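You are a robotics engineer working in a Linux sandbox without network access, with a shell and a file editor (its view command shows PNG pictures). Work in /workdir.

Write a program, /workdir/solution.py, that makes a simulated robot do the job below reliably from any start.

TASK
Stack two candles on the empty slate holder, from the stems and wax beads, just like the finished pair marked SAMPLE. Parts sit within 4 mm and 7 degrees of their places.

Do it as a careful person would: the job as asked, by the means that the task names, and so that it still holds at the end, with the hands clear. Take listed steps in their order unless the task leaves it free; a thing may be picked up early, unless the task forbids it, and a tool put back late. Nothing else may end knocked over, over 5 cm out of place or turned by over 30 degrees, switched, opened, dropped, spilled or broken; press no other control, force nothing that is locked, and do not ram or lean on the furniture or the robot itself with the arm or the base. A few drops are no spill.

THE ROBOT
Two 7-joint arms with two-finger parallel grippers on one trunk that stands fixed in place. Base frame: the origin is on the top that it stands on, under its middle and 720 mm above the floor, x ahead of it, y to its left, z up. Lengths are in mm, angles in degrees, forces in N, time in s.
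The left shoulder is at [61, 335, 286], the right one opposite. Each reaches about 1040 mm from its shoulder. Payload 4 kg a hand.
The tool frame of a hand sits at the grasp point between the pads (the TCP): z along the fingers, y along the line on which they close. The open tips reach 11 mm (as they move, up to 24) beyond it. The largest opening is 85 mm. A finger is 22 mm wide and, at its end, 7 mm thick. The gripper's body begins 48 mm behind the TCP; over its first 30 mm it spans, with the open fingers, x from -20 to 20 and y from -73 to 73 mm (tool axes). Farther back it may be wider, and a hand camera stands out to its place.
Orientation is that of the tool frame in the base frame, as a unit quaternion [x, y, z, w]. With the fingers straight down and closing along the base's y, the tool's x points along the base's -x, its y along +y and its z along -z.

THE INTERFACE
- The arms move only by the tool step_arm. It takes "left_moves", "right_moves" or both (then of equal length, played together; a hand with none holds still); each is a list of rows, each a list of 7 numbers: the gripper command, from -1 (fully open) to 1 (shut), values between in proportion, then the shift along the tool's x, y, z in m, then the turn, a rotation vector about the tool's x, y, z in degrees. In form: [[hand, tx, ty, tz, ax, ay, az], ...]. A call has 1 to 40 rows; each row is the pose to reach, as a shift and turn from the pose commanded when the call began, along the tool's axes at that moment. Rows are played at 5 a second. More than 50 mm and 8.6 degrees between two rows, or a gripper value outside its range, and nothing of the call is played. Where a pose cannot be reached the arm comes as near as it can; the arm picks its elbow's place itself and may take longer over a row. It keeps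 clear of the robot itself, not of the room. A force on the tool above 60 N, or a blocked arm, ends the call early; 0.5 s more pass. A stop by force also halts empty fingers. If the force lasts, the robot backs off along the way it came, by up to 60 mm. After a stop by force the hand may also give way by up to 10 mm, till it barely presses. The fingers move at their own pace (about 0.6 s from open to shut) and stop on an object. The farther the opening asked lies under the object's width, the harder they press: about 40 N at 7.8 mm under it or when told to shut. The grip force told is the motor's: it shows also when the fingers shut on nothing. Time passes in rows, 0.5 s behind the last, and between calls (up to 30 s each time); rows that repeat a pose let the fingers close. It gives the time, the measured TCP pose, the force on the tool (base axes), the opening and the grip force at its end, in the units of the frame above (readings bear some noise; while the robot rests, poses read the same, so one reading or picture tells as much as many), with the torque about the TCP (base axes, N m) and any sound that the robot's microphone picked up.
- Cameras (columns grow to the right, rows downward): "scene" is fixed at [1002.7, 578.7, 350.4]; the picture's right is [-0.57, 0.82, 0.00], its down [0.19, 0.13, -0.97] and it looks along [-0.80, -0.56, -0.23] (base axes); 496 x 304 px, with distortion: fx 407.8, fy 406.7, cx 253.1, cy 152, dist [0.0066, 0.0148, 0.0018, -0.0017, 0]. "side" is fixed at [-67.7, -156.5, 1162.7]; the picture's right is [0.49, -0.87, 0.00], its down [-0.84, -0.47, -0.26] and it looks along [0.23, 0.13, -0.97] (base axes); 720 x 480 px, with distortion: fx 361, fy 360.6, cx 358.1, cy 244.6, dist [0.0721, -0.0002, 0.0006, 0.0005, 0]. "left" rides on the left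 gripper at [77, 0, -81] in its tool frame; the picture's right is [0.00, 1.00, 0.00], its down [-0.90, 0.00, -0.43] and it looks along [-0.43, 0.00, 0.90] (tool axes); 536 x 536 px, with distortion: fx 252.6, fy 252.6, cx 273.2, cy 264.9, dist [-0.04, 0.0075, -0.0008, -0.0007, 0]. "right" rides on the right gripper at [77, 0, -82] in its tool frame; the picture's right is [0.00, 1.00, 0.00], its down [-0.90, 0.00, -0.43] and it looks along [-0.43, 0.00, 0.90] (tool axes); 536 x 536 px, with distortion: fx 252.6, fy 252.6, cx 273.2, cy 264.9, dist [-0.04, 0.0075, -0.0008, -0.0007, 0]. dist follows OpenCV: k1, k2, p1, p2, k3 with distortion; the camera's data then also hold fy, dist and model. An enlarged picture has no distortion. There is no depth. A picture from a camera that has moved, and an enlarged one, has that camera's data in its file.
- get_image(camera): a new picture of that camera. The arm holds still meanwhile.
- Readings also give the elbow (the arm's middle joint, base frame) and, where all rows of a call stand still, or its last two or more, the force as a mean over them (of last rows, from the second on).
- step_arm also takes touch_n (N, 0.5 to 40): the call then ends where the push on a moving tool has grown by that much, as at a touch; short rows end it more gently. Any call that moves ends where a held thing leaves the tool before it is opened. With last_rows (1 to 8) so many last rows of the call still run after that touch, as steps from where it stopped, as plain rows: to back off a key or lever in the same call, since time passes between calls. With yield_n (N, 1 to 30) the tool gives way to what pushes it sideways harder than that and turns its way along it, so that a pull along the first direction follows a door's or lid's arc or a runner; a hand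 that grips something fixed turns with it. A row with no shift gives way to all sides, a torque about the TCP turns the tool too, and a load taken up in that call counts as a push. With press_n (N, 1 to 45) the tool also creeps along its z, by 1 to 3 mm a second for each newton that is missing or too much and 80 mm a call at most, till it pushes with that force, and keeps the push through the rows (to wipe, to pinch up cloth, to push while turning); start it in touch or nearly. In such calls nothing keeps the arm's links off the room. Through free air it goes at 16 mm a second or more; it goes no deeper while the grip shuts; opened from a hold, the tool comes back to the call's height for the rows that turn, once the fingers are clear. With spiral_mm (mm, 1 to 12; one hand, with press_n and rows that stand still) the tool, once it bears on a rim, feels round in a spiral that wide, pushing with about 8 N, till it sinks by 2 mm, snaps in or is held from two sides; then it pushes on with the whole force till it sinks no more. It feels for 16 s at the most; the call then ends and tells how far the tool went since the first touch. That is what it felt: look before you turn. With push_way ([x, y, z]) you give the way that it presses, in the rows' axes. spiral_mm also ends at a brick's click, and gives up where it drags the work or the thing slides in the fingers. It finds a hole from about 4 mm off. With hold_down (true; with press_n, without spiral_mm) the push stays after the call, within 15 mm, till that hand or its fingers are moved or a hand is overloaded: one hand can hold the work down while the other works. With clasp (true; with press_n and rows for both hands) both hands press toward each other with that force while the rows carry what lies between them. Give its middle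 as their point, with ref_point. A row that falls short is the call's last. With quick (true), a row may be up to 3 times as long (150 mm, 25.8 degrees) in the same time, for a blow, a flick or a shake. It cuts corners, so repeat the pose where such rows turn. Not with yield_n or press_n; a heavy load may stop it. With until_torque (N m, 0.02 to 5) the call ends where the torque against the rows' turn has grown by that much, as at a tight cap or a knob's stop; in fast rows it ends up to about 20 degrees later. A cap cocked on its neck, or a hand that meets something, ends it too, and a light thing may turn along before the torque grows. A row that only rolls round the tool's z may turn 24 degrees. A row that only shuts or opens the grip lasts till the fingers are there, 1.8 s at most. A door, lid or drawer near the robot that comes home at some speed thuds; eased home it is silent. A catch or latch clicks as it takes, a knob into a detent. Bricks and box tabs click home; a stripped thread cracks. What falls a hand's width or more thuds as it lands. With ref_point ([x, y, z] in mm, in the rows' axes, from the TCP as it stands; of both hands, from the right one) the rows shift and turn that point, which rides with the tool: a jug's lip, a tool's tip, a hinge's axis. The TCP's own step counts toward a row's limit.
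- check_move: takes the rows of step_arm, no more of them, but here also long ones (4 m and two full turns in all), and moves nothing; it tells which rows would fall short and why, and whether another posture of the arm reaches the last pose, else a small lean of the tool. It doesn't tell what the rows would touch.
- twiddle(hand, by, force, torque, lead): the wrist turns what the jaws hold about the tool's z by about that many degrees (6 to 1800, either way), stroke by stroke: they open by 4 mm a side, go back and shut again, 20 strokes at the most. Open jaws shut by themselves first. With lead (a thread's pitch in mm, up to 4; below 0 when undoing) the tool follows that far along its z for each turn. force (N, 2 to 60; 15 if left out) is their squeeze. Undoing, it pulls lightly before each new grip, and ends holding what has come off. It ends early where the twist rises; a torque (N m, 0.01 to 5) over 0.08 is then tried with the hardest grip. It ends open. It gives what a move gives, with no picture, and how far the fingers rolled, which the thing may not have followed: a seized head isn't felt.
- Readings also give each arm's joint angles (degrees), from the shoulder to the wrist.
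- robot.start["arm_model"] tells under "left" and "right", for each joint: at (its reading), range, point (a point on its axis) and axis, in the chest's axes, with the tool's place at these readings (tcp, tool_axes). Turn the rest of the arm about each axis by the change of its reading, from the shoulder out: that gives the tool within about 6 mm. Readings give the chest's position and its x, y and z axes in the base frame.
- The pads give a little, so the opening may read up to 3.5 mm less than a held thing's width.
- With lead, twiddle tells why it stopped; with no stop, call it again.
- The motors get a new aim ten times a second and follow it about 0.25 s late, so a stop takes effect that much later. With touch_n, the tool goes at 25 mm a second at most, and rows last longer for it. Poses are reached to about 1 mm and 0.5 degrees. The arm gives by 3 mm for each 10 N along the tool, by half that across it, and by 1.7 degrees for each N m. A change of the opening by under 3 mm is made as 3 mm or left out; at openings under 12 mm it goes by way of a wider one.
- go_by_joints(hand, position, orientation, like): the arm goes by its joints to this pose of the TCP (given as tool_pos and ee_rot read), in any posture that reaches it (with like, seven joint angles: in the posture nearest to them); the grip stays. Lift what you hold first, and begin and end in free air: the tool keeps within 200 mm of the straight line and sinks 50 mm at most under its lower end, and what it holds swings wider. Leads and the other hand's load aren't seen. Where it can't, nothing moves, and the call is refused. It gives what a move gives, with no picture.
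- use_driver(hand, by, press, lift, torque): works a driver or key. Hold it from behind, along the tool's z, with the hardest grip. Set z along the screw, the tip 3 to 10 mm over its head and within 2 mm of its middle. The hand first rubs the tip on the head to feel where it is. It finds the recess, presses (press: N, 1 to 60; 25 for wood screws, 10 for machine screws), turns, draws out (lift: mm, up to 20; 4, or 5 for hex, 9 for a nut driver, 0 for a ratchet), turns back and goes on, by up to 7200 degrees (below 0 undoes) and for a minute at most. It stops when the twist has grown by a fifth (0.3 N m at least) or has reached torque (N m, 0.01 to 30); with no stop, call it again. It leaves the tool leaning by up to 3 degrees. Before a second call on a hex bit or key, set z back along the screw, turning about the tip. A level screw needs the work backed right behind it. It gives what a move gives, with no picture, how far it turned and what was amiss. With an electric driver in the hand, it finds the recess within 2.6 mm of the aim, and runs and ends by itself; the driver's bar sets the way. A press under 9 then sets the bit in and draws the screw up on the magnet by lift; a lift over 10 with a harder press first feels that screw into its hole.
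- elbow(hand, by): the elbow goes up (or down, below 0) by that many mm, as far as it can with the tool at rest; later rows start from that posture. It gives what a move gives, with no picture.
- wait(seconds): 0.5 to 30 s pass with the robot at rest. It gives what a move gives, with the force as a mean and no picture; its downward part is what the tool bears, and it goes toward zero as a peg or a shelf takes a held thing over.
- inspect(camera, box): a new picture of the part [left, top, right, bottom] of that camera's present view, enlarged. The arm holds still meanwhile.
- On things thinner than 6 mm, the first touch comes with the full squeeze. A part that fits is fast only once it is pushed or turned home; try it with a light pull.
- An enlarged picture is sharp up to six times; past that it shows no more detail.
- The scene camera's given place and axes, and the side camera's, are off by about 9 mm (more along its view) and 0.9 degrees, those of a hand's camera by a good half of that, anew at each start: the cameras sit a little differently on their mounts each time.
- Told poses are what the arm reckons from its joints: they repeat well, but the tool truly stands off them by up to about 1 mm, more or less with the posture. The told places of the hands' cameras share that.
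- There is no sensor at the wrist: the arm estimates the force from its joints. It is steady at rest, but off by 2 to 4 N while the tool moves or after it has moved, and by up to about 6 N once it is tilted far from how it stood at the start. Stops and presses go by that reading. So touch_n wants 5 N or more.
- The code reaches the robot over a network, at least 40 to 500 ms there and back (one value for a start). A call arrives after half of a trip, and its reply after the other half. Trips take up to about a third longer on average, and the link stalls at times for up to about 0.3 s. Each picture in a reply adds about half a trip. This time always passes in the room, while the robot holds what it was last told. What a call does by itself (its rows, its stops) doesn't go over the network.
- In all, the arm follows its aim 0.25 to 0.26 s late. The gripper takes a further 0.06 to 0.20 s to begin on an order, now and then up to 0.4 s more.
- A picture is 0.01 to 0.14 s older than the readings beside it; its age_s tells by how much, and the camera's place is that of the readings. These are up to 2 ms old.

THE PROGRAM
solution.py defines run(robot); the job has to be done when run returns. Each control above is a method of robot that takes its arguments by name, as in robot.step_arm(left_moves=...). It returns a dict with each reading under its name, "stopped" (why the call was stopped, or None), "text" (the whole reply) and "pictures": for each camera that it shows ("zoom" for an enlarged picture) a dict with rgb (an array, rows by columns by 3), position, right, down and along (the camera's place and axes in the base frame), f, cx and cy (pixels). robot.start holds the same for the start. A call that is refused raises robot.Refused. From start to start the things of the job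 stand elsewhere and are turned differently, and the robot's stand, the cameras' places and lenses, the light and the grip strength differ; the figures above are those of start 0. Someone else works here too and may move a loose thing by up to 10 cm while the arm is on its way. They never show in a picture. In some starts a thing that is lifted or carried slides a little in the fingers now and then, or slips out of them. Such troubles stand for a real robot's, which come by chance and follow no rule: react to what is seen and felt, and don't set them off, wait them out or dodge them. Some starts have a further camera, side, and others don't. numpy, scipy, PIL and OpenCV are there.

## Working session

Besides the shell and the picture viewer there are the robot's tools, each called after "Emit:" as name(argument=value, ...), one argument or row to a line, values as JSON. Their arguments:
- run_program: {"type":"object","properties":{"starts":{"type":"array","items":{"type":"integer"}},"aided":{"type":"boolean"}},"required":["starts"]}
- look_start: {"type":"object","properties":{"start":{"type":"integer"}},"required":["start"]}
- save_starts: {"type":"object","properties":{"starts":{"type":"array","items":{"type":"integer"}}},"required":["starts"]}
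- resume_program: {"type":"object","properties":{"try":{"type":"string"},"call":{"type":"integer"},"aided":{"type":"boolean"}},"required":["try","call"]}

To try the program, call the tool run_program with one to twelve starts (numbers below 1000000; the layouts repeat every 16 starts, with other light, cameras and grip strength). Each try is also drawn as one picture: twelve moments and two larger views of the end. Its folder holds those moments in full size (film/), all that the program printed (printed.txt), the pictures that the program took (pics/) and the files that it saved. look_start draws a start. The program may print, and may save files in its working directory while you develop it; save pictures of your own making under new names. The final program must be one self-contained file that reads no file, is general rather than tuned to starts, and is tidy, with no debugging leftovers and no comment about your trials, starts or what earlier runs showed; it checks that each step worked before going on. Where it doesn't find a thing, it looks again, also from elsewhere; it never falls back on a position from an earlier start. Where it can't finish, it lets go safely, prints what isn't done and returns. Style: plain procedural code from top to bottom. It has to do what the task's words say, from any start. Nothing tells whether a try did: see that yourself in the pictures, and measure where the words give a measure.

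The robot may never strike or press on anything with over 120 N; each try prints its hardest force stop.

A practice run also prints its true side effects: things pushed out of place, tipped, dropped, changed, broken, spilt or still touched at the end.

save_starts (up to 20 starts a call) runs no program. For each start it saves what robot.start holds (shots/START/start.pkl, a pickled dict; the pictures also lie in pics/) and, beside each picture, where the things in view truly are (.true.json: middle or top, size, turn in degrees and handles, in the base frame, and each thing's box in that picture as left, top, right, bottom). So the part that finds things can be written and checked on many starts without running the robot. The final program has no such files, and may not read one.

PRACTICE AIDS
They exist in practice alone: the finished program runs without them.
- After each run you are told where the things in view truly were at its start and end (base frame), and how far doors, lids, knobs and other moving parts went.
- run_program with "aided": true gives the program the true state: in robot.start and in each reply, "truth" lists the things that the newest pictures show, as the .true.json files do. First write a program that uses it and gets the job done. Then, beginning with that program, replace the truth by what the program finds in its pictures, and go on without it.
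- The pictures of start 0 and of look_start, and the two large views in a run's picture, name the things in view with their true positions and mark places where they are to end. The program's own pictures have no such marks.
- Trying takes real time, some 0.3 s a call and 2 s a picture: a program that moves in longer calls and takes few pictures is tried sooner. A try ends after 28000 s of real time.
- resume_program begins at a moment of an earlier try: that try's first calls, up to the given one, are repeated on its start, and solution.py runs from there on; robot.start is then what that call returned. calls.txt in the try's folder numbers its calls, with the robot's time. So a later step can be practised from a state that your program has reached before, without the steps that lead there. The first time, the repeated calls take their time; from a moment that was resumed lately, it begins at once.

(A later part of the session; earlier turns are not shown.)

```bash
cd /workdir && cat src/30_see* src/35_find* src/36_sample*
```

```text
# ---------------------------------------------------------------- pictures

def make_view(job, hand, picture):
    """A picture without distortion or colour cast, with its camera's data."""
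    rgb = np.asarray(picture["rgb"], np.float32) / 255
    if "dist" in picture:
        lens = np.array([[picture["f"], 0, picture["cx"]], [0, picture["fy"], picture["cy"]], [0, 0, 1]])
        square = np.array([[picture["f"], 0, picture["cx"]], [0, picture["f"], picture["cy"]], [0, 0, 1]])
        maps = cv2.initUndistortRectifyMap(lens, np.array(picture["dist"], float), None, square, rgb.shape[1::-1], cv2.CV_32FC1)
        rgb = cv2.remap(rgb, *maps, cv2.INTER_CUBIC, borderMode=cv2.BORDER_REPLICATE).clip(0, 1)
        hue, strength, value = cv2.split(cv2.cvtColor(cv2.blur(rgb, (5, 5)), cv2.COLOR_RGB2HSV))
        table = (abs(hue - 120) < 45) & (abs(strength - 0.18) < 0.11) & (value > 0.3)
        if table.mean() > 0.03:
            job["gain"][hand] = TABLE_COLOUR / np.median(rgb[table], 0)
    rgb = np.minimum(rgb * job["gain"][hand], job["gain"][hand].min()).astype(np.float32)
    view = dict(hand=hand, f=picture["f"], middle=np.array([picture["cx"], picture["cy"]]), maps={},
                told=(np.array(picture["position"], float), np.column_stack([picture[key] for key in ("right", "down", "along")])),
                hsv=cv2.cvtColor(cv2.GaussianBlur(rgb, (0, 0), 0.8), cv2.COLOR_RGB2HSV),
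                lab=cv2.GaussianBlur(cv2.cvtColor(rgb / 1.5, cv2.COLOR_RGB2Lab), (0, 0), 0.6))
    set_mount(view, job["mount_error"][hand])
    view["free"] = np.ones(rgb.shape[:2], np.float32)
    p, R = tool_pose(job, hand)
    return behind(view, [p + part @ R.T for part in hand_parts(opening_of(job, hand))])


def behind(view, bodies):
    """The view without what these convex bodies cover."""
    free = view["free"].copy()
    for corners in bodies:
        cv2.fillConvexPoly(free, cv2.convexHull(project(view, corners).clip(-9999, 9999).astype(np.int32)), 0)
    return dict(view, free=free)


def body_of(thing, spare=0.0):
    """Points all round a bead or a stem."""
    profile = [(radius + spare, z + np.sign(z) * spare) for radius, z in PROFILES[thing["kind"]]]
    return thing["centre"] + revolved(profile) @ thing["axes"].T


def take_view(job, hand):
    return make_view(job, hand, call(job, "get_image", camera=hand)["pictures"][hand])


def take_zoom(job, view, points):
    """An enlarged picture of the part of a view that holds the points."""
    pixels, size = project(view, points), len(view["free"]) - 1
    pixels = pixels.clip(0, size)
    half = np.clip(np.ptp(pixels, axis=0).max() / 2 + 8, 45, size / 2)
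    middle = np.clip((pixels.min(0) + pixels.max(0)) / 2, half, size - half)
    reply = call(job, "inspect", camera=view["hand"], box=[int(x) for x in (*(middle - half), *(middle + half))])
    return make_view(job, view["hand"], reply["pictures"]["zoom"])


def hand_parts(opening):
    """The parts of the hand that its camera sees, as corners of convex bodies."""
    gap, tip = opening / 2, tip_reach(opening)
    pad = box(12, 4.5, tip - 39, tip + 1) + [0, gap + 3.5, 0]
    bone = np.vstack([box(9, 5, tip - 39, tip - 14) + [0, gap + 9, 0], box(15, 9, tip - 50, tip - 36) + [0, gap + 15, 0]])
    link = np.vstack([box(21, 18, tip - 50, tip - 43) + [0, gap + 14, 0], box(24, 34, -100, -85) + [0, 41, 0]])
    return [part * [1, side, 1] for part in (pad, bone, link) for side in (-1, 1)] + [box(25, 40, -100, -48)]


def set_mount(view, error):
    """Corrects the told camera by the mount's error: a shift and a rotation vector in the camera's axes."""
    eye, axes = view["told"]
    view["eye"], view["axes"] = eye + axes @ error[:3], axes @ Rotation.from_rotvec(error[3:], degrees=True).as_matrix()


def project(view, points):
    local = (points - view["eye"]) @ view["axes"]
    return view["middle"] + view["f"] * local[..., :2] / np.maximum(local[..., 2:], 1)


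def cast(view, pixel, z):
    """The point at a height that a pixel shows."""
    way = view["axes"] @ np.append((pixel - view["middle"]) / view["f"], 1)
    return view["eye"] + way * (z - view["eye"][2]) / min(way[2], -0.05)


def sample(image, pixels):
    """The image at rows of pixels; zero outside of it."""
    return cv2.remap(image, np.clip(pixels, -9, 9999).astype(np.float32), None, cv2.INTER_LINEAR)


def likeness(view, colour):
    """For each pixel, from 0 to 1, how well it fits a colour of the palette."""
    if colour not in view["maps"]:
        hue, strength, value = cv2.split(view["hsv"])
        hues, strengths, values = PALETTE[colour]
        off_hue = abs((hue - np.mean(hues) + 180) % 360 - 180) - (hues[1] - hues[0]) / 2
        off = [off_hue * np.clip(strength - 0.05, 0, 0.25) / 2]
        off += [np.maximum(low - x, x - high) / 0.08 for x, (low, high) in ((strength, strengths), (value, values))]
        view["maps"][colour] = (1 - np.maximum.reduce(off)).clip(0, 1).astype(np.float32)
    return view["maps"][colour]


# ---------------------------------------------------------------- fitting shapes to edges

def ring(radius, z, count=48, x=0.0):
    """Points and tangents of a level circle."""
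    angles = np.arange(count) * 2 * np.pi / count
    cos, sin, zero = np.cos(angles), np.sin(angles), np.zeros(count)
    return np.column_stack([x + radius * cos, radius * sin, zero + z, -sin, cos, zero])


def revolved(profile):
    return np.vstack([ring(1.0014 * radius, z)[:, :3] for radius, z in profile])


def box(long, wide, bottom, top):
    return np.array([[x, y, z] for x in (-long, long) for y in (-wide, wide) for z in (bottom, top)], float)


def outline(points, eye, count):
    """Evenly spread points and tangents on the outline of a convex body, as seen from the eye."""
    local = (points - eye) @ frame_of(unit(eye - points.mean(0)))
    flat = local[:, :2] / np.maximum(-local[:, 2:], 1) * 1000
    hull = cv2.convexHull(flat.astype(np.float32), returnPoints=False)[:, 0]
    loop = np.append(hull, hull[0])
    way = np.append(0, np.cumsum(norm(np.diff(flat[loop], axis=0)) + 1e-9))
    at = (np.arange(count) + 0.5) / count * way[-1]
    k = np.searchsorted(way, at) - 1
    along = points[loop[k + 1]] - points[loop[k]]
    return np.hstack([points[loop[k]] + along * ((at - way[k]) / (way[k + 1] - way[k]))[:, None], unit(along)])


def contours(thing, eye, fine):
    """The edges that a thing shows to an eye in its own frame, in groups: points with tangents, and colour if an outline."""
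    if thing["kind"] == "board":
        return [(outline(box(*BOARD, 0, BOARD_TOP), eye, 120), "board")]
    if thing["kind"] == "holder":
        groups = [(outline(box(SLATE[0] - 0.3, SLATE[1] - 0.3, 1, SLATE_TOP - 1), eye, 110), "slate")]
        for x, parts in zip((-SOCKET_X, SOCKET_X), thing["stacks"]):
            radii = [SOCKET_RADIUS, 6.0][:max(2 - len(parts), 0)]
            groups += [(np.vstack([ring(radius, SOCKET_TOP, 24, x) for radius in radii]), None)] if radii else []
        return groups
    if thing["kind"] == "stem":
        body = [(STEM_RADIUS, thing["hidden"] - STEM_LENGTH / 2)] + PROFILES["stem"][1:]
        groups = [(outline(revolved(body), eye, 90), "cream")]
        return groups + [(np.vstack([ring(*body[-1], 16), ring(1.0, STEM_LENGTH / 2, 10)]), None)] * int(fine)
    profile, up = PROFILES[thing["kind"]], np.sign(eye[2])
    groups = [(outline(revolved(profile), eye, 72), thing["name"])]
    radius, z = profile[-1 if up > 0 else 0]
    if abs(eye[2] - z) > 0.3 * norm(eye) and not fine:
        groups.append((ring(BORE, z, 28), None))
    elif abs(eye[2] - z) > 0.3 * norm(eye):
        face = [ring(BORE + 1, z, 28), ring(BORE, z - up, 28)] + [ring(radius, z, 36)] * (thing["kind"] != "saucer")
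        far = ring(BORE, up - z, 40)
        crossing = far[:, :2] + (eye[:2] - far[:, :2]) * 2 * (z - up) / (eye[2] - far[0, 2])
        far = far[norm(crossing) < BORE - 0.5]
        groups += [(np.vstack(face), None)] + [(far, None)] * (len(far) > 8)
    return groups


def find_edges(view, pixels, normals, free, colour, reach):
    """Along each normal: the way in pixels to the edge that best agrees with the others, and its contrast."""
    half = round(3.5 * reach) + 4
    steps = np.arange(-half - 5, half + 6) / 2
    lines = pixels[:, None] + normals[:, None] * steps[:, None]
    lab = sum(sample(view["lab"], lines + normals[:, None, ::-1] * [k, -k]) for k in (-1, 0, 1)) / 3
    contrast = norm(lab[:, 6:-4] - lab[:, 4:-6] + lab[:, 7:-3] - lab[:, 3:-7]) / 2
    peak = (contrast >= np.roll(contrast, 1, 1)) & (contrast > np.roll(contrast, -1, 1))
    worth = (peak * contrast ** 2 / (contrast ** 2 + 6) * (1 + contrast / 60) * free[:, None]).astype(np.float32)
    if colour:
        like = sample(likeness(view, colour), lines)
        worth *= 0.4 + np.maximum(like[:, :-10] - like[:, 10:], 0)
    grid = np.linspace(-1, 1, 11)
    shifts = np.stack(np.meshgrid(grid, grid, [-0.3, -0.15, 0, 0.15, 0.3]), -1).reshape(-1, 3)
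    expected = 2 * reach * (shifts[:, :2] @ normals.T + shifts[:, 2:]) + half
    blur, rows = max(0.35 * reach, 1.2), np.arange(len(pixels))
    spread = cv2.GaussianBlur(worth, (0, 1), blur)
    votes = spread[rows, expected.round().astype(int)].sum(1) * (1 - 0.12 * (shifts ** 2 @ [1, 1, 8]))
    near = worth * np.exp(-((np.arange(2 * half + 1) - expected[votes.argmax(), :, None]) / (2 * blur)) ** 2)
    k = near[:, 1:-1].argmax(1) + 1
    before, top, after = (contrast[rows, k + i] for i in (-1, 0, 1))
    way = (k - half + np.clip(0.5 * (after - before) / np.maximum(2 * top - before - after, 1e-6), -0.5, 0.5)) / 2
    return way, top * (near[rows, k] > 0.01)


def fit(views, thing, freedom, reach, pivot=0.0):
    """The thing, moved till its contours lie on edges, with the share of them that do.

    Freedom is how far it may be off along x, y, z (mm) and about them (degrees); reach is how far edges are sought (mm)."""
    thing, moved, freedom = dict(thing), np.zeros(8), np.array([*freedom, 0.4, 0.8])
    for span in np.append(np.geomspace(reach, 0.4, 6), 0.4):
        centre, axes = thing["centre"], thing["axes"]
        hinge, rows, found = centre + axes[:, 2] * pivot, [], ([], [])
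        for view in views:
            scale = view["f"] / max((centre - view["eye"]) @ view["axes"][:, 2], 40)
            width = np.clip(span * scale, 1.6, 30)
            for edge, colour in contours(thing, (view["eye"] - centre) @ axes, scale > 2.6):
                at, inner = centre + edge[:, :3] @ axes.T, int(colour is None)
                pixels, local = project(view, at), (at - view["eye"]) @ view["axes"]
                normals = unit(project(view, at + 0.1 * edge[:, 3:] @ axes.T) - pixels)[:, ::-1] * [-1, 1]
                free = sample(view["free"], pixels[None])[0] > 0.99
                way, contrast = find_edges(view, pixels + normals * (moved * freedom)[6 + inner], normals, free, colour, width)
                pull = np.column_stack([normals, -(normals * local[:, :2]).sum(1) / local[:, 2]]) @ view["axes"].T
                pull *= view["f"] / local[:, 2:]
                bleed = np.tile(np.eye(2)[inner], (len(at), 1))
                change = np.column_stack([pull, np.radians(np.cross(at - hinge, pull)), bleed, way]) / width
                rows.append(np.column_stack([change, np.clip((contrast - 0.5) / 2, 0, 1)]))
                found[inner].append(np.where(free, (contrast > 1.2) & (abs(way) < max(0.9, 0.25 * scale)), np.nan))
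        rows, step = np.vstack(rows), np.zeros(8)
        J, way = rows[:, :8] * freedom, rows[:, 8]
        for spread in (2.0, 1.0, 0.6, 0.4, 0.4):
            weight = 4 * rows[:, 9] / (1 + ((way - J @ step) / spread) ** 2) ** 2
            step = np.linalg.solve((J.T * weight) @ J + np.eye(8), (J.T * weight) @ way - moved)
        moved += step
        spin = Rotation.from_rotvec((step * freedom)[3:6], degrees=True).as_matrix()
        thing.update(centre=hinge + spin @ (centre - hinge) + (step * freedom)[:3], axes=spin @ axes)
    outer, inner = (np.concatenate(flags + [[]]) for flags in found)
    shares = [np.nanmean(flags) for flags in (outer, inner) if np.isfinite(flags).sum() > 9] or [0.0]
    coloured, free = sum(colour_share(view, thing) for view in views)
    return dict(thing, seen=np.isfinite(outer).mean(), outer=shares[0], inner=shares[-1], colour=coloured / max(free, 1))


def turned_about(thing, hinge, spin):
    return dict(thing, centre=hinge + spin @ (thing["centre"] - hinge), axes=spin @ thing["axes"])


def leanings(thing, degrees, count, pivot=0.0):
    """The thing leaning by so much towards several sides, about a point on its axis."""
    hinge = thing["centre"] + thing["axes"][:, 2] * pivot
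    return [turned_about(thing, hinge, turn(thing["axes"] @ side[:3], degrees)) for side in ring(1.0, 0.0, count)]


def colour_share(view, thing):
    """How much of what shows of a thing has its colour."""
    if thing["kind"] == "stem":
        levels = np.linspace(thing["hidden"] - STEM_LENGTH / 2 + 3, PROFILES["stem"][1][1], 20)
        points, colour = levels[None, :, None] * UP, "cream"
    else:
        edge, colour = contours(thing, (view["eye"] - thing["centre"]) @ thing["axes"], False)[0]
        points = np.array([0.55, 0.8])[:, None, None] * edge[:, :3]
    pixels = project(view, thing["centre"] + points @ thing["axes"].T)
    free = sample(view["free"], pixels)
    return np.array([(sample(likeness(view, colour), pixels) * free).sum(), free.sum()])


def grade(thing):
    return thing["outer"] + thing["inner"] + 0.5 * thing["colour"]


def trusted(thing):
    """Whether a fit has found enough of the thing's edges and colour."""
    least = LEAST_SHARES.get(thing["kind"], LEAST_SHARES["bead"])
    return all(thing[key] > share for key, share in zip(("seen", "outer", "inner", "colour"), least))


def best_fit(views, guesses, freedom, reach, pivot=0.0):
    """The best of the fits from several guesses, or None if none can be trusted."""
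    fits = []
    for guess in guesses:
        fits.append(fit(views, guess, freedom, reach, pivot))
        if trusted(fits[-1]) and min(fits[-1]["outer"], fits[-1]["inner"] + 0.4 * (guess["kind"] == "stem")) > 0.85:
            break
    return max(filter(trusted, fits), key=grade, default=None)


# ---------------------------------------------------------------- finding things

def from_above(view, image, z):
    """The image laid onto the level grid at a height."""
    lens = np.array([[view["f"], 0, view["middle"][0]], [0, view["f"], view["middle"][1]], [0, 0, 1]])
    plane = view["axes"].T @ np.column_stack([[CELL, 0, 0], [0, CELL, 0], np.append(GRID[0, 0], z) - view["eye"]])
    laid = cv2.warpPerspective(image * view["free"], lens @ plane, GRID.shape[1::-1], flags=cv2.INTER_LINEAR | cv2.WARP_INVERSE_MAP)
    cells = np.arange(len(GRID), dtype=np.float32)
    return laid * (plane[2, 0] * cells + plane[2, 1] * cells[:, None] + plane[2, 2] > 20)


def match_footprint(image, long, wide, rounding, heading=0.0, border=12.0):
    """How well a footprint is filled and its border is empty, at each place of the grid."""
    size = int((np.hypot(long, wide) + rounding + border) / CELL)
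    steps = np.arange(-size, size + 1) * CELL
    x, y = np.moveaxis(np.stack(np.meshgrid(steps, steps), -1) @ turn(UP, heading)[:2, :2], 2, 0)
    out = np.hypot(np.maximum(abs(x) - long, 0), np.maximum(abs(y) - wide, 0)) - rounding
    inside, around = out <= 0, (out > 3) & (out < border)
    return cv2.filter2D(image, -1, (inside / inside.sum() - around / around.sum()).astype(np.float32))


def peaks(score, count, least, spacing):
    """The best places of the grid on the table, with their cells."""
    score, found = score * ON_TABLE, []
    while len(found) < count and score.max() > least:
        cell = np.unravel_index(score.argmax(), score.shape)
        found.append((GRID[cell], cell))
        score = score * (norm(GRID - GRID[cell]) > spacing)
    return found


def new_thing(name, kind, place, z, axes=np.eye(3), **more):
    return dict(name=name, kind=kind, centre=np.append(place[:2], z), axes=axes, **more)


def by_sample(job, view, place):
    """Whether the line of sight to a place passes through a candle of the sample."""
    line = np.array([cast(view, project(view, place), z)[:2] for z in np.arange(SOCKET_TOP, CANDLE_TOP, 8)])
    return any(norm(line - candle["place"]).min() < 26 for candle in job["sample"])


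def spot_bead(job, view, name):
    """The bead of this colour, standing about upright anywhere in the view, or None."""
    radius, height = SIZES[KINDS[name]]
    score = match_footprint(from_above(view, likeness(view, name), 0.7 * height + 3), 0, 0, radius, border=14)
    fits = []
    for place, _ in peaks(score, 3, 0.2, 25):
        guess = new_thing(name, KINDS[name], place, height / 2 + 3)
        rough = fit([view], guess, [20, 20, 3, 10, 10, 0], 8)
        if rough["outer"] > 0.5 and rough["colour"] > 0.25 and not by_sample(job, view, guess["centre"]):
            fits.append(best_fit([view], [rough] + leanings(guess, 15, 4), [20, 20, 3, 10, 10, 0], 4))
    return max(filter(None, fits), key=grade, default=None)


def spot_slabs(job, views, kind, count, **more):
    """The best boards or slate holders in the views together."""
    colour, half, z = ("board", BOARD, BOARD_TOP) if kind == "board" else ("slate", SLATE, SLATE_TOP)
    laid = sum(from_above(view, likeness(view, colour), z) for view in views)
    laid /= np.maximum(sum(from_above(view, 1.0, z) for view in views), 1)
    headings = np.arange(0, 180, 6)
    scores = np.array([match_footprint(laid, *half, 0, heading) for heading in headings])
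    guesses = [new_thing(kind, kind, place, 0, turn(UP, headings[scores[:, row, column].argmax()]), **more)
               for place, (row, column) in peaks(scores.max(0), count + 2, 0.25, 2 * half[1])]
    fits = [fit(shown(views, guess), guess, [20, 20, 1, 0, 0, 8], 10) for guess in guesses if shown(views, guess)]
    fits = [slab for slab in fits if trusted(slab) and not any(norm(slab["centre"][:2] - candle["place"]) < 85 for candle in job["sample"])]
    return sorted(fits, key=grade, reverse=True)[:count]


def shown(views, thing):
    """The views with a free line of sight to a good part of the thing."""
    half = dict(board=BOARD, holder=SLATE).get(thing["kind"], (0, 0))
    points = thing["centre"] + np.array([[x * half[0], y * half[1], 0] for x in (-0.8, -0.3, 0.3, 0.8) for y in (-0.8, 0.8)]) @ thing["axes"].T

    def free_share(view):
        lines = points[:, None] + UP * 20 + (view["eye"] - points)[:, None] * np.linspace(0, 0.9, 15)[:, None]
        clear = gap_to_frame(np.concatenate([lines, np.zeros((len(points), 15, 1))], 2)) > 0
        return (clear * sample(view["free"], project(view, points)[None])[0]).mean()

    return [view for view in views if free_share(view) > 0.35]


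def sockets_of(holder):
    return holder["centre"] + np.array([[-SOCKET_X, 0, SOCKET_TOP], [SOCKET_X, 0, SOCKET_TOP]]) @ holder["axes"].T


def spot_columns(views, colours, share, radius, count, least):
    """Places where something tall stands, with no colour counted for more than a share of its height."""
    heights, laid, seen = np.arange(42, 140, 12), 0, 1
    for view in views:
        for colour in colours:
            laid = laid + np.minimum(np.mean([from_above(view, likeness(view, colour), z) for z in heights], 0), share)
        seen = seen + from_above(view, 1.0, 90)
    return [place for place, _ in peaks(match_footprint(laid / seen, 0, 0, radius, border=radius + 10), count, least, 60)]


def spot_stems(views):
    """The stems that stand in the boards' blocks."""
    guesses = [new_thing("stem", "stem", place, BOARD_TOP + STEM_LENGTH / 2, hidden=BLOCK_TOP - BOARD_TOP)
               for place in spot_columns(views, ["cream"], 1, STEM_RADIUS, 4, 0.12)]
    fits = [fit(shown(views, guess), guess, [10, 10, 0.5, 1, 1, 0], 6) for guess in guesses if len(shown(views, guess)) > 1]
    return sorted(filter(trusted, fits), key=grade, reverse=True)


def spot_clutter(views, known):
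    """Blocks around whatever else covers the table, and the cells where the table is bare."""
    bare = np.max([from_above(view, likeness(view, "table"), 0) for view in views], 0) > 0.5
    seen = sum(from_above(view, 1.0, 0) for view in views) > 0.5
    cells = np.concatenate([GRID, np.zeros(GRID.shape[:2] + (2,))], 2)[:, :, None]
    covered = (seen & ~bare & (gap_to_blocks(cells, known) > 25)).astype(np.uint8)
    covered = cv2.morphologyEx(covered, cv2.MORPH_OPEN, np.ones((5, 5), np.uint8))
    count, labels = cv2.connectedComponents(covered)
    blocks = []
    for patch in (labels == label for label in range(1, count)):
        if ON_TABLE[patch].all() and 800 < patch.sum() * CELL ** 2 < 80000:
            middle, size, heading = cv2.minAreaRect(GRID[patch].astype(np.float32))
            blocks.append([*middle, heading, size[0] / 2, size[1] / 2, 5, 0, CLUTTER_TOP])
    return blocks, bare


def agreeing(sightings):
    """The largest group of sightings (view, thing) that put the thing in one place; of equals, the latest."""
    groups = [[one for one in sightings if norm(one[1]["centre"] - thing["centre"]) < 22] for _, thing in sightings[::-1]]
    return max(groups, key=len, default=[])


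def calibrate(job, sightings):
    """Finds how the hand cameras sit on their mounts, from sightings (view, mark, pixel, height, its tolerance)."""
    marks = sorted({sighting[1] for sighting in sightings})
    guesses = [np.median([cast(view, pixel, z) for view, name, pixel, z, _ in sightings if name == mark], 0) for mark in marks]
    views = {id(view): view for view, *_ in sightings}.values()

    def misses(x):
        for view in views:
            set_mount(view, x[:6] if view["hand"] == "left" else x[6:12])
        places = dict(zip(marks, x[12:].reshape(-1, 3)))
        rows = [[*(project(view, places[mark]) - pixel) / 0.7, (places[mark][2] - z) / tolerance]
                for view, mark, pixel, z, tolerance in sightings]
        return np.append(rows, x[:12] / np.tile([6, 6, 6, 0.6, 0.6, 0.6], 2))

    x = np.concatenate([job["mount_error"]["left"], job["mount_error"]["right"], *guesses])
    for loss in ("soft_l1", "cauchy"):
        x = least_squares(misses, x, loss=loss, f_scale=1.5, xtol=1e-4).x
    job["mount_error"] = dict(left=x[:6], right=x[6:12])


# ---------------------------------------------------------------- reading the sample

def bead_shown(views, name, feet):
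    """How clearly the slanted views show a bead's rim in its colour, for each of the places of its foot."""
    profile, height = np.array(PROFILES[KINDS[name]]), SIZES[KINDS[name]][1]
    levels = np.linspace(-4, 4, 3) - 5 * (KINDS[name] in ("drum", "cone"))
    radii, shares = np.interp(levels, profile[:, 1], profile[:, 0]), [np.zeros(len(feet))] * 2
    for view in views:
        way = view["eye"] - feet.mean(0)
        if angle_between(way, UP) > 27:
            sides = turn(UP, np.array([-50.0, -25, 0, 25, 50, -90, 90])) @ unit(way * [1, 1, 0])
            points = sides[:, None] * (radii + np.array([0, 0, 0, 0, 0, 5, 5])[:, None])[..., None] + UP * (levels[:, None] + height / 2)
            like = sample(likeness(view, name + " flank") * view["free"], project(view, feet[:, None] + points.reshape(-1, 3)))
            shares.append(np.maximum(like[:, :15].mean(1) - like[:, 15:].mean(1), 0))
    return np.sort(shares, 0)[-2:].mean(0)


def stack_readings(views, place):
    """For each set of beads that fills a stem: its worth, order, place and weakest bead, for a candle near a place."""
    steps = np.arange(-15, 16, 3.0)
    feet = np.append(place, SOCKET_TOP) + np.stack(np.meshgrid(steps, steps, [0]), -1).reshape(-1, 3)
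    total = sum(SIZES[kind][1] for kind in KINDS.values())
    shown, readings = {}, {}
    layer = {frozenset(): (np.zeros(len(feet)), np.ones(len(feet)), np.zeros((len(feet), 0), str))}
    while layer:
        higher = {}
        for names, (worth, weakest, order) in layer.items():
            z = stack_height(names)
            if z >= total - STACK_ROOM:
                k = worth.argmax()
                readings[names] = dict(worth=worth[k], weakest=weakest[k], order=list(map(str, order[k])), place=feet[k, :2])
            for name in set(KINDS) - names:
                if z + SIZES[KINDS[name]][1] > STACK_ROOM:
                    continue
                if (name, z) not in shown:
                    shown[name, z] = bead_shown(views, name, feet + UP * z)
                new = (worth + np.sqrt(shown[name, z]), np.minimum(weakest, shown[name, z]), np.column_stack([order, [name] * len(feet)]))
                old = higher.get(names | {name}, new)
                better = new[0] > old[0]
                higher[names | {name}] = tuple(np.where(better, a.T, b.T).T for a, b in zip(new, old))
        layer = higher
    return readings


def stack_height(names):
    return sum(SIZES[KINDS[name]][1] for name in names)


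def read_pair(views, places):
    """The two candles, among the places, that together show every bead once."""
    readings = [stack_readings(views, place) for place in places]
    pairs = [(one[names], two[frozenset(KINDS) - names]) for k, one in enumerate(readings) for two in readings[:k] for names in one]
    pairs = [pair for pair in pairs if abs(norm(pair[0]["place"] - pair[1]["place"]) - 2 * SOCKET_X) < 25]
    return max(pairs, key=lambda pair: pair[0]["worth"] + pair[1]["worth"], default=None)
```

```bash
cd /workdir && cat src/40_plan* src/50_survey*
```

```text
# ---------------------------------------------------------------- what stands where

def carried_by(thing, p, R):
    """A thing of the tool's frame in the base frame."""
    return dict(thing, centre=p + R @ thing["centre"], axes=R @ thing["axes"])


def seen_from(thing, p, R):
    """A thing of the base frame in the tool's frame."""
    return carried_by(thing, -R.T @ p, R.T)


def end_of(thing, side):
    """The middle of a thing's foot (-1) or top (1)."""
    return thing["centre"] + thing["axes"][:, 2] * side * SIZES[thing["kind"]][1] / 2


def tilt_of(thing):
    return angle_between(thing["axes"][:, 2], UP)


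def heading_of(way):
    return np.degrees(np.arctan2(way[1], way[0]))


def seated(holder, k, names):
    """The last of these parts in its place on a socket, where the first is the stem."""
    place = sockets_of(holder)[k]
    if len(names) == 1:
        hidden = SOCKET_TOP - SOCKET_FLOOR + stack_height(holder["stacks"][k][1:])
        return new_thing(names[0], "stem", place, SOCKET_FLOOR + STEM_LENGTH / 2, hidden=hidden)
    return new_thing(names[-1], KINDS[names[-1]], place, SOCKET_TOP + stack_height(names[1:-1]) + stack_height(names[-1:]) / 2)


def candle_parts(holder, k):
    names = holder["stacks"][k]
    return [seated(holder, k, names[:count + 1]) for count in range(len(names))]


def thing_balls(thing):
    """A bead or stem as balls, in the frame that it is given in."""
    radius, height = SIZES[thing["kind"]]
    ball = min(radius, height / 2)
    middles = np.outer(np.linspace(-67, 67, 12), UP) if thing["kind"] == "stem" else ring(radius - ball, 0, 8)[:, :3]
    return np.column_stack([thing["centre"] + middles @ thing["axes"].T, np.full(len(middles), ball + 1)])


def thing_block(thing, spare=0.0):
    radius, height = SIZES[thing["kind"]]
    (x, y, z), axis = thing["centre"], thing["axes"][:, 2]
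    half_high = height / 2 * abs(axis[2]) + radius * norm(axis[:2])
    return [x, y, heading_of(axis), height / 2 * norm(axis[:2]), 0, radius + spare, z - half_high, z + half_high]


def slab_block(slab, half, top):
    return [*slab["centre"][:2], heading_of(slab["axes"][:, 0]), *half, 0, 0, top]


def over_board(board, place):
    return (abs((place[:2] - board["centre"][:2]) @ board["axes"][:2, :2]) < BOARD).all()


def obstacles(job, without=()):
    """All known things as blocks, but for those named."""
    blocks, holder = list(job["fixtures"]), job["holder"]
    for board in job["boards"]:
        blocks += [slab_block(carried_by(block, board["centre"], board["axes"]), (18, 18), BLOCK_TOP) for block in board["blocks"]]
    if holder:
        blocks += [slab_block(holder, SLATE, SLATE_TOP)]
        blocks += [[*socket[:2], 0, 0, 0, SOCKET_RADIUS, 0, SOCKET_TOP] for socket in sockets_of(holder)]
        parts = candle_parts(holder, 0) + candle_parts(holder, 1)
        blocks += [thing_block(part, STEM_PLAY if part["kind"] == "stem" else 2) for part in parts if part["name"] not in without]
    return blocks + [thing_block(thing) for name, thing in job["things"].items() if name not in without]


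def ground(job):
    """The table and the boards, which finger tips may come very close to."""
    return [[0, 0, 0, 3000, 3000, 0, -50, 0]] + [slab_block(board, BOARD, BOARD_TOP) for board in job["boards"]]


# ---------------------------------------------------------------- planning grasps, placings and views

def quality(own, things):
    """1 for ample room, 0 for the least that will do, below 0 for too little."""
    return np.minimum(np.minimum((own - 7) / 20, (things - 2) / 9), 1)


def rooms_along(job, hand, ways, R, balls, blocks):
    """Postures at the start of each way (its index and the joint angles), and the room they have up to each of its places."""
    arm = job["arms"][hand]
    index, start = postures(arm, ways[:, 0], R)
    room = np.full((len(index), ways.shape[1]), -9.0)
    rods = arm_rods(job, other(hand), parked(job, other(hand)))
    blocks = [block for block in blocks if norm(block[:2] - ways[0, -1, :2]) < 420 + block[3]]
    alive, q, least = np.arange(len(index)), start, np.ones(len(index))
    for k in range(ways.shape[1]):
        if not len(alive):
            break
        q, good = follow(arm, q, ways[index[alive], k], R[index[alive]], 3 if k else 0)
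        least = np.minimum.reduce([least, quality(*gaps(job, hand, q, balls, blocks, rods)), 0.6 + joint_room(arm, q) / 10])
        good &= least > 0
        alive, q, least = alive[good], q[good], least[good]
        room[alive, k] = least
    return index, start, room


def effort(job, hand, q, start=None):
    """A small cost for long ways and strained postures."""
    start = joints(job, hand) if start is None else start
    strain = (abs(q[..., 2]) + abs(q[..., 4])) / 1200 + np.maximum(abs(q[..., 0]) - 100, 0) / 150
    return norm((q - start) * JOINT_WEIGHT) / 900 + strain


def grasp_points(kind, lean):
    """Where a thing's middle may lie in the tool frame, the firmest hold first."""
    radius, height = SIZES[kind]
    axes, tip = hand_axes(0.0, lean), tip_reach(2 * radius)
    if kind == "stem":
        return np.array([[0, 0, tip - depth] - axes[2] * 42 for depth in (13, 7, 3.5)])
    levels = {"cone": [1.0, 2.5], "ball": [2.5, 5, 8], "drum": [2.5, 5, 8]}.get(kind, [1.5, 3.5, 6])
    corner = np.array([-np.sign(lean) * 7.5, 0, tip - 3.5])
    ahead = np.sign(lean) * np.interp(abs(lean), [0, 20, 45, 60], [7.5, 3, 0, -2])
    return np.array([corner + axes.T @ [ahead, 0, height / 2 - level - 3.5] for level in levels])


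def plan_grasp(job, hand, name, lean, near=None):
    """The best grasp of a thing at this lean from its axis, if asked with the tool turned near given axes; or None."""
    thing = job["things"][name]
    width = 2 * SIZES[thing["kind"]][0]
    opening = width + (20 if thing["kind"] == "stem" else 13)
    R = frame_of(thing["axes"][:, 2]) @ hand_axes(np.arange(0, 360, 10.0), np.full(36, lean))
    points, chosen = grasp_points(thing["kind"], lean), np.full(len(R), -1)
    for k in reversed(range(len(points))):
        p = thing["centre"] - R @ points[k]
        chosen[np.minimum(*(gap_to_blocks(placed(hand_balls(w), p, R), ground(job)) for w in (opening, width))) > 0.4] = k
    if near is not None:
        chosen[np.degrees(Rotation.from_matrix(near.T @ R).magnitude()) > 16] = -1
    R, chosen = R[chosen >= 0], chosen[chosen >= 0]
    if not len(R):
        return None
    p = thing["centre"] - np.einsum("nij,nj->ni", R, points[chosen])
    ways = p[:, None] + np.outer([75, 50, 25, 10, 0], UP)
    index, start, room = rooms_along(job, hand, ways, R, hand_balls(opening), obstacles(job, [name]))
    if not len(index) or room[:, -1].max() < 0:
        return None
    worth = room[:, -1] - 0.2 * chosen[index] - effort(job, hand, start)
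    k = worth.argmax()
    i = index[k]
    return dict(hand=hand, lean=lean, start=ways[i, 0], end=p[i], R=R[i], posture=start[k], opening=opening,
                held=seen_from(thing, p[i], R[i]), room=room[k, -1], worth=worth[k])


def plan_placing(job, hand, held, place, rise, aside, without=(), stem=None, posture=None):
    """The best way to lower a held thing upright to a place, from this much higher up and aside; or None.

    Along a stem it may be let go a little above its place, where the hand has no room to go on."""
    R = turn(UP, np.arange(0, 360, 7.5)) @ held["axes"].T
    p = place - R @ held["centre"]
    drops = [24.0, 12.0, 6.0, 0.0] if stem else [0.0]
    rises = np.array([rise, *np.linspace(rise, drops[0], 4)[:-1], *drops])
    ways = p[:, None] + np.outer(rises, UP)
    ways[:, 0] -= aside * unit(R[:, :, 0] * [1, 1, 0])
    balls = hand_balls(2 * SIZES[held["kind"]][0] + 12)
    index, start, room = rooms_along(job, hand, ways, R, balls, obstacles(job, without))
    if stem:
        touching = gap_to_blocks(placed(balls, ways[0], R[:1]), [thing_block(stem)]) < 3
        room[:, np.cumsum(touching) > 0] = -9
    worth = np.where((room > 0) & (rises <= drops[0]), room - rises / 50 - effort(job, hand, start, posture)[:, None], -9)
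    if not len(index) or worth.max() == -9:
        return None
    k, end = np.unravel_index(worth.argmax(), worth.shape)
    return dict(start=ways[index[k], 0], R=R[index[k]], posture=start[k], drop=rises[end], room=room[k, end], worth=worth[k, end])


def plan_seating(job, hand, held, k, posture=None):
    """The best way to bring a held part to its place on a socket, starting where the camera sees past it."""
    names = job["holder"]["stacks"][k]
    seat = seated(job["holder"], k, names + [held["name"]])
    if not names:
        return plan_placing(job, hand, held, seat["centre"], SOCKET_TOP - SOCKET_FLOOR + 22, 22, posture=posture)
    rise, stem = CANDLE_TOP + 14 - end_of(seat, -1)[2], seated(job["holder"], k, names[:1])
    return plan_placing(job, hand, held, seat["centre"], rise, 55, names, stem, posture)


def linked(job, grasp, placing):
    """Whether the arm has a clear path between a grasp and a placing."""
    balls = np.vstack([hand_balls(grasp["opening"]), thing_balls(grasp["held"])])
    return find_path(job, grasp["hand"], grasp["posture"], placing["posture"], balls, parked(job, other(grasp["hand"]))) is not None


def plan_transfer(job, name, k):
    """The best grasp from which a part can be seated on a socket, or None."""
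    options = []
    for rank, lean in enumerate(LEANS[name in STEMS]):
        for hand in HANDS:
            grasp = plan_grasp(job, hand, name, lean)
            placing = grasp and plan_seating(job, hand, grasp["held"], k, grasp["posture"])
            if placing:
                room = min(grasp["room"], placing["room"]) - placing["drop"] / 30
                options.append((room + (grasp["worth"] + placing["worth"]) / 2 - rank / 12, room, grasp, placing))
        options.sort(key=lambda option: -option[0])
        if options and options[0][1] > 0.75 and options[0][0] > 1.2:
            break
    return next((grasp for _, _, grasp, placing in options if linked(job, grasp, placing)), None)


def plan_view(job, hand, target, distance, heading, slant):
    """The worth of the best posture with a free view of the target from about this heading and slant, and the posture."""
    arm, (mount, mount_axes) = job["arms"][hand], job["mounts"][hand]
    sight = mount_axes @ unit([0, -0.12, 1])
    turns, slants = (a.ravel() for a in np.meshgrid(np.arange(-180, 180, 15.0), [-16.0, -8, 0, 8, 16]))
    R = hand_axes(heading + turns, slant + slants - np.degrees(np.arctan2(sight[0], sight[2])))
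    eye = target - R @ sight * distance
    index, q = postures(arm, eye - R @ mount, R)
    if not len(index):
        return -9, None
    rods = arm_rods(job, other(hand), parked(job, other(hand)))
    own, things = gaps(job, hand, q, carried_balls(job, hand), obstacles(job), rods)
    line = target + (eye[index] - target)[:, None] * np.linspace(0.1, 1, 14)[:, None]
    line = np.concatenate([line, np.zeros(line.shape[:2] + (1,))], 2)
    points = forward(arm, q)[2]
    in_sight = np.minimum(gap_to_frame(line), gap_to_rod(line, points[:, 1], points[:, 3], 50))
    worth = np.minimum(in_sight, 60) / 100 - abs(turns[index]) / 120 - abs(slants[index]) / 50 - effort(job, hand, q)
    worth[(np.minimum(own, things) < 33) | (in_sight < 12) | (joint_room(arm, q) < 4)] = -9
    return worth.max(), q[worth.argmax()]


# ---------------------------------------------------------------- surveying the table

def sight_all(job, views):
    """For each bead and the holder, the views that agree on where it is."""
    for view in views:
        if "things" not in view:
            found = [spot_bead(job, view, name) for name in KINDS] + spot_slabs(job, [view], "holder", 1, stacks=[[], []])
            view["things"] = {thing["name"]: dict(thing, pixel=project(view, thing["centre"]), ends=project(view, sockets_of(thing)))
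                              for thing in found if thing}
        for thing in view["things"].values():
            thing["centre"] = cast(view, thing["pixel"], thing["centre"][2])
    return {name: agreeing([(view, view["things"][name]) for view in views
                            if name in view["things"] and not by_sample(job, view, view["things"][name]["centre"])])
            for name in [*KINDS, "holder"]}


def calibrate_on(job, views):
    sightings, groups = [], sight_all(job, views)
    for name in KINDS:
        sightings += [(view, name, bead["pixel"], SIZES[bead["kind"]][1] / 2 + 3, 6) for view, bead in groups[name]]
    for view, holder in groups["holder"]:
        ends = holder["ends"][::1 if holder["axes"][:, 0] @ groups["holder"][0][1]["axes"][:, 0] > 0 else -1]
        sightings += [(view, "socket %d" % k, pixel, SOCKET_TOP, 0.7) for k, pixel in enumerate(ends)]
    if sightings:
        calibrate(job, sightings)
    for view in views:
        set_mount(view, job["mount_error"][view["hand"]])


def read_sample(views):
    """The sample's two candles with their orders and places, or an empty list."""
    pair = read_pair(views, spot_columns(views, [name for name in KINDS if name != "white"], 0.22, 12, 5, 0.05)) or []
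    for candle in pair:
        name = candle["order"][-1]
        top = new_thing(name, KINDS[name], candle["place"], SOCKET_TOP + stack_height(candle["order"]) - SIZES[KINDS[name]][1] / 2)
        if shown(views, top):
            candle["place"] = fit(shown(views, top), top, [15, 15, 0.5, 0, 0, 0], 12)["centre"][:2]
    return list(pair)


def look_at(job, target, distance, heading, slant, hands=HANDS):
    """A list with a view of the target from about this heading and slant; empty where no hand can get one."""
    plans = [(*plan_view(job, hand, np.array(target, float), distance, heading, slant), hand) for hand in hands]
    for worth, posture, hand in sorted(plans, key=lambda plan: -plan[0]):
        if worth > -9 and park(job, other(hand)) and travel(job, hand, posture):
            return [take_view(job, hand)]
    return []


def sweep_aims(turned):
    """The sweep over the table, with its headings turned by so much."""
    return [(target, distance, heading + turned, slant) for _, target, distance, heading, slant in SWEEP]


def map_table(job, views):
    """Enters all that the views agree on, and gives the places that need another look (None if unknown)."""
    groups, doubts = sight_all(job, views), []
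    for name, group in groups.items():
        if len(group) < 2:
            doubts.append(group[0][1]["centre"] if group else None)
        if group:
            guesses = sorted((thing for _, thing in group), key=tilt_of)
            freedom = [20, 20, 1, 0, 0, 5] if name == "holder" else [20, 20, 4, 6, 6, 0]
            job["things"][name] = best_fit([view for view, _ in group], guesses[:3], freedom, 7) or guesses[0]
    job["holder"] = job["things"].pop("holder", None)
    job["boards"] = spot_slabs(job, views, "board", 2, blocks=[])
    stems = spot_stems(views)[:2]
    for name, stem in zip(STEMS, stems):
        job["things"][name] = dict(stem, name=name)
        for board in job["boards"]:
            if over_board(board, stem["centre"]):
                block = new_thing("block", "block", stem["centre"], 0, board["axes"])
                board["blocks"] = [seen_from(block, board["centre"], board["axes"])]
    return doubts + [None] * (4 - len(stems) - len(job["boards"]))


def survey(job):
    """Looks the table over till the sample is read and every part is found; tells whether they are."""
    views = [view for hand, *aim in SWEEP for view in look_at(job, *aim, hands=[hand])]
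    for turned in (70, -70, 180, None):
        calibrate_on(job, views)
        job["sample"] = read_sample(views)
        doubts = map_table(job, views)
        aims = [(place, 330, heading, 14) for place in doubts if place is not None for heading in (0, 120, 240)]
        unclear = [candle["place"] for candle in job["sample"] if candle["weakest"] < 0.1]
        if turned is None or not (doubts or unclear or not job["sample"]):
            break
        aims += [([*place, 90], 330, heading + turned / 3, 52) for place in unclear for heading in (130, 190)]
        if not job["sample"] or any(place is None for place in doubts):
            aims += sweep_aims(turned)
        views += [view for aim in aims for view in look_at(job, *aim)]
    if not (job["sample"] and job["holder"]) or min(candle["weakest"] for candle in job["sample"]) < 0.03:
        return False
    one, two = (candle["place"] for candle in job["sample"])
    line = [*(one + two) / 2, heading_of(two - one)]
    job["fixtures"] = [[*line, *SLATE, 4, 0, SLATE_TOP], [*line, SOCKET_X, 0, 38, 0, CANDLE_TOP + 3]]
    clutter, job["bare"] = spot_clutter(views, FRAME_BLOCKS + obstacles(job) + ground(job)[1:])
    job["fixtures"] += clutter
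    candles = job["sample"][::1 if job["holder"]["axes"][:2, 0] @ (two - one) > 0 else -1]
    job["orders"] = [candle["order"] for candle in candles]
    return True
```

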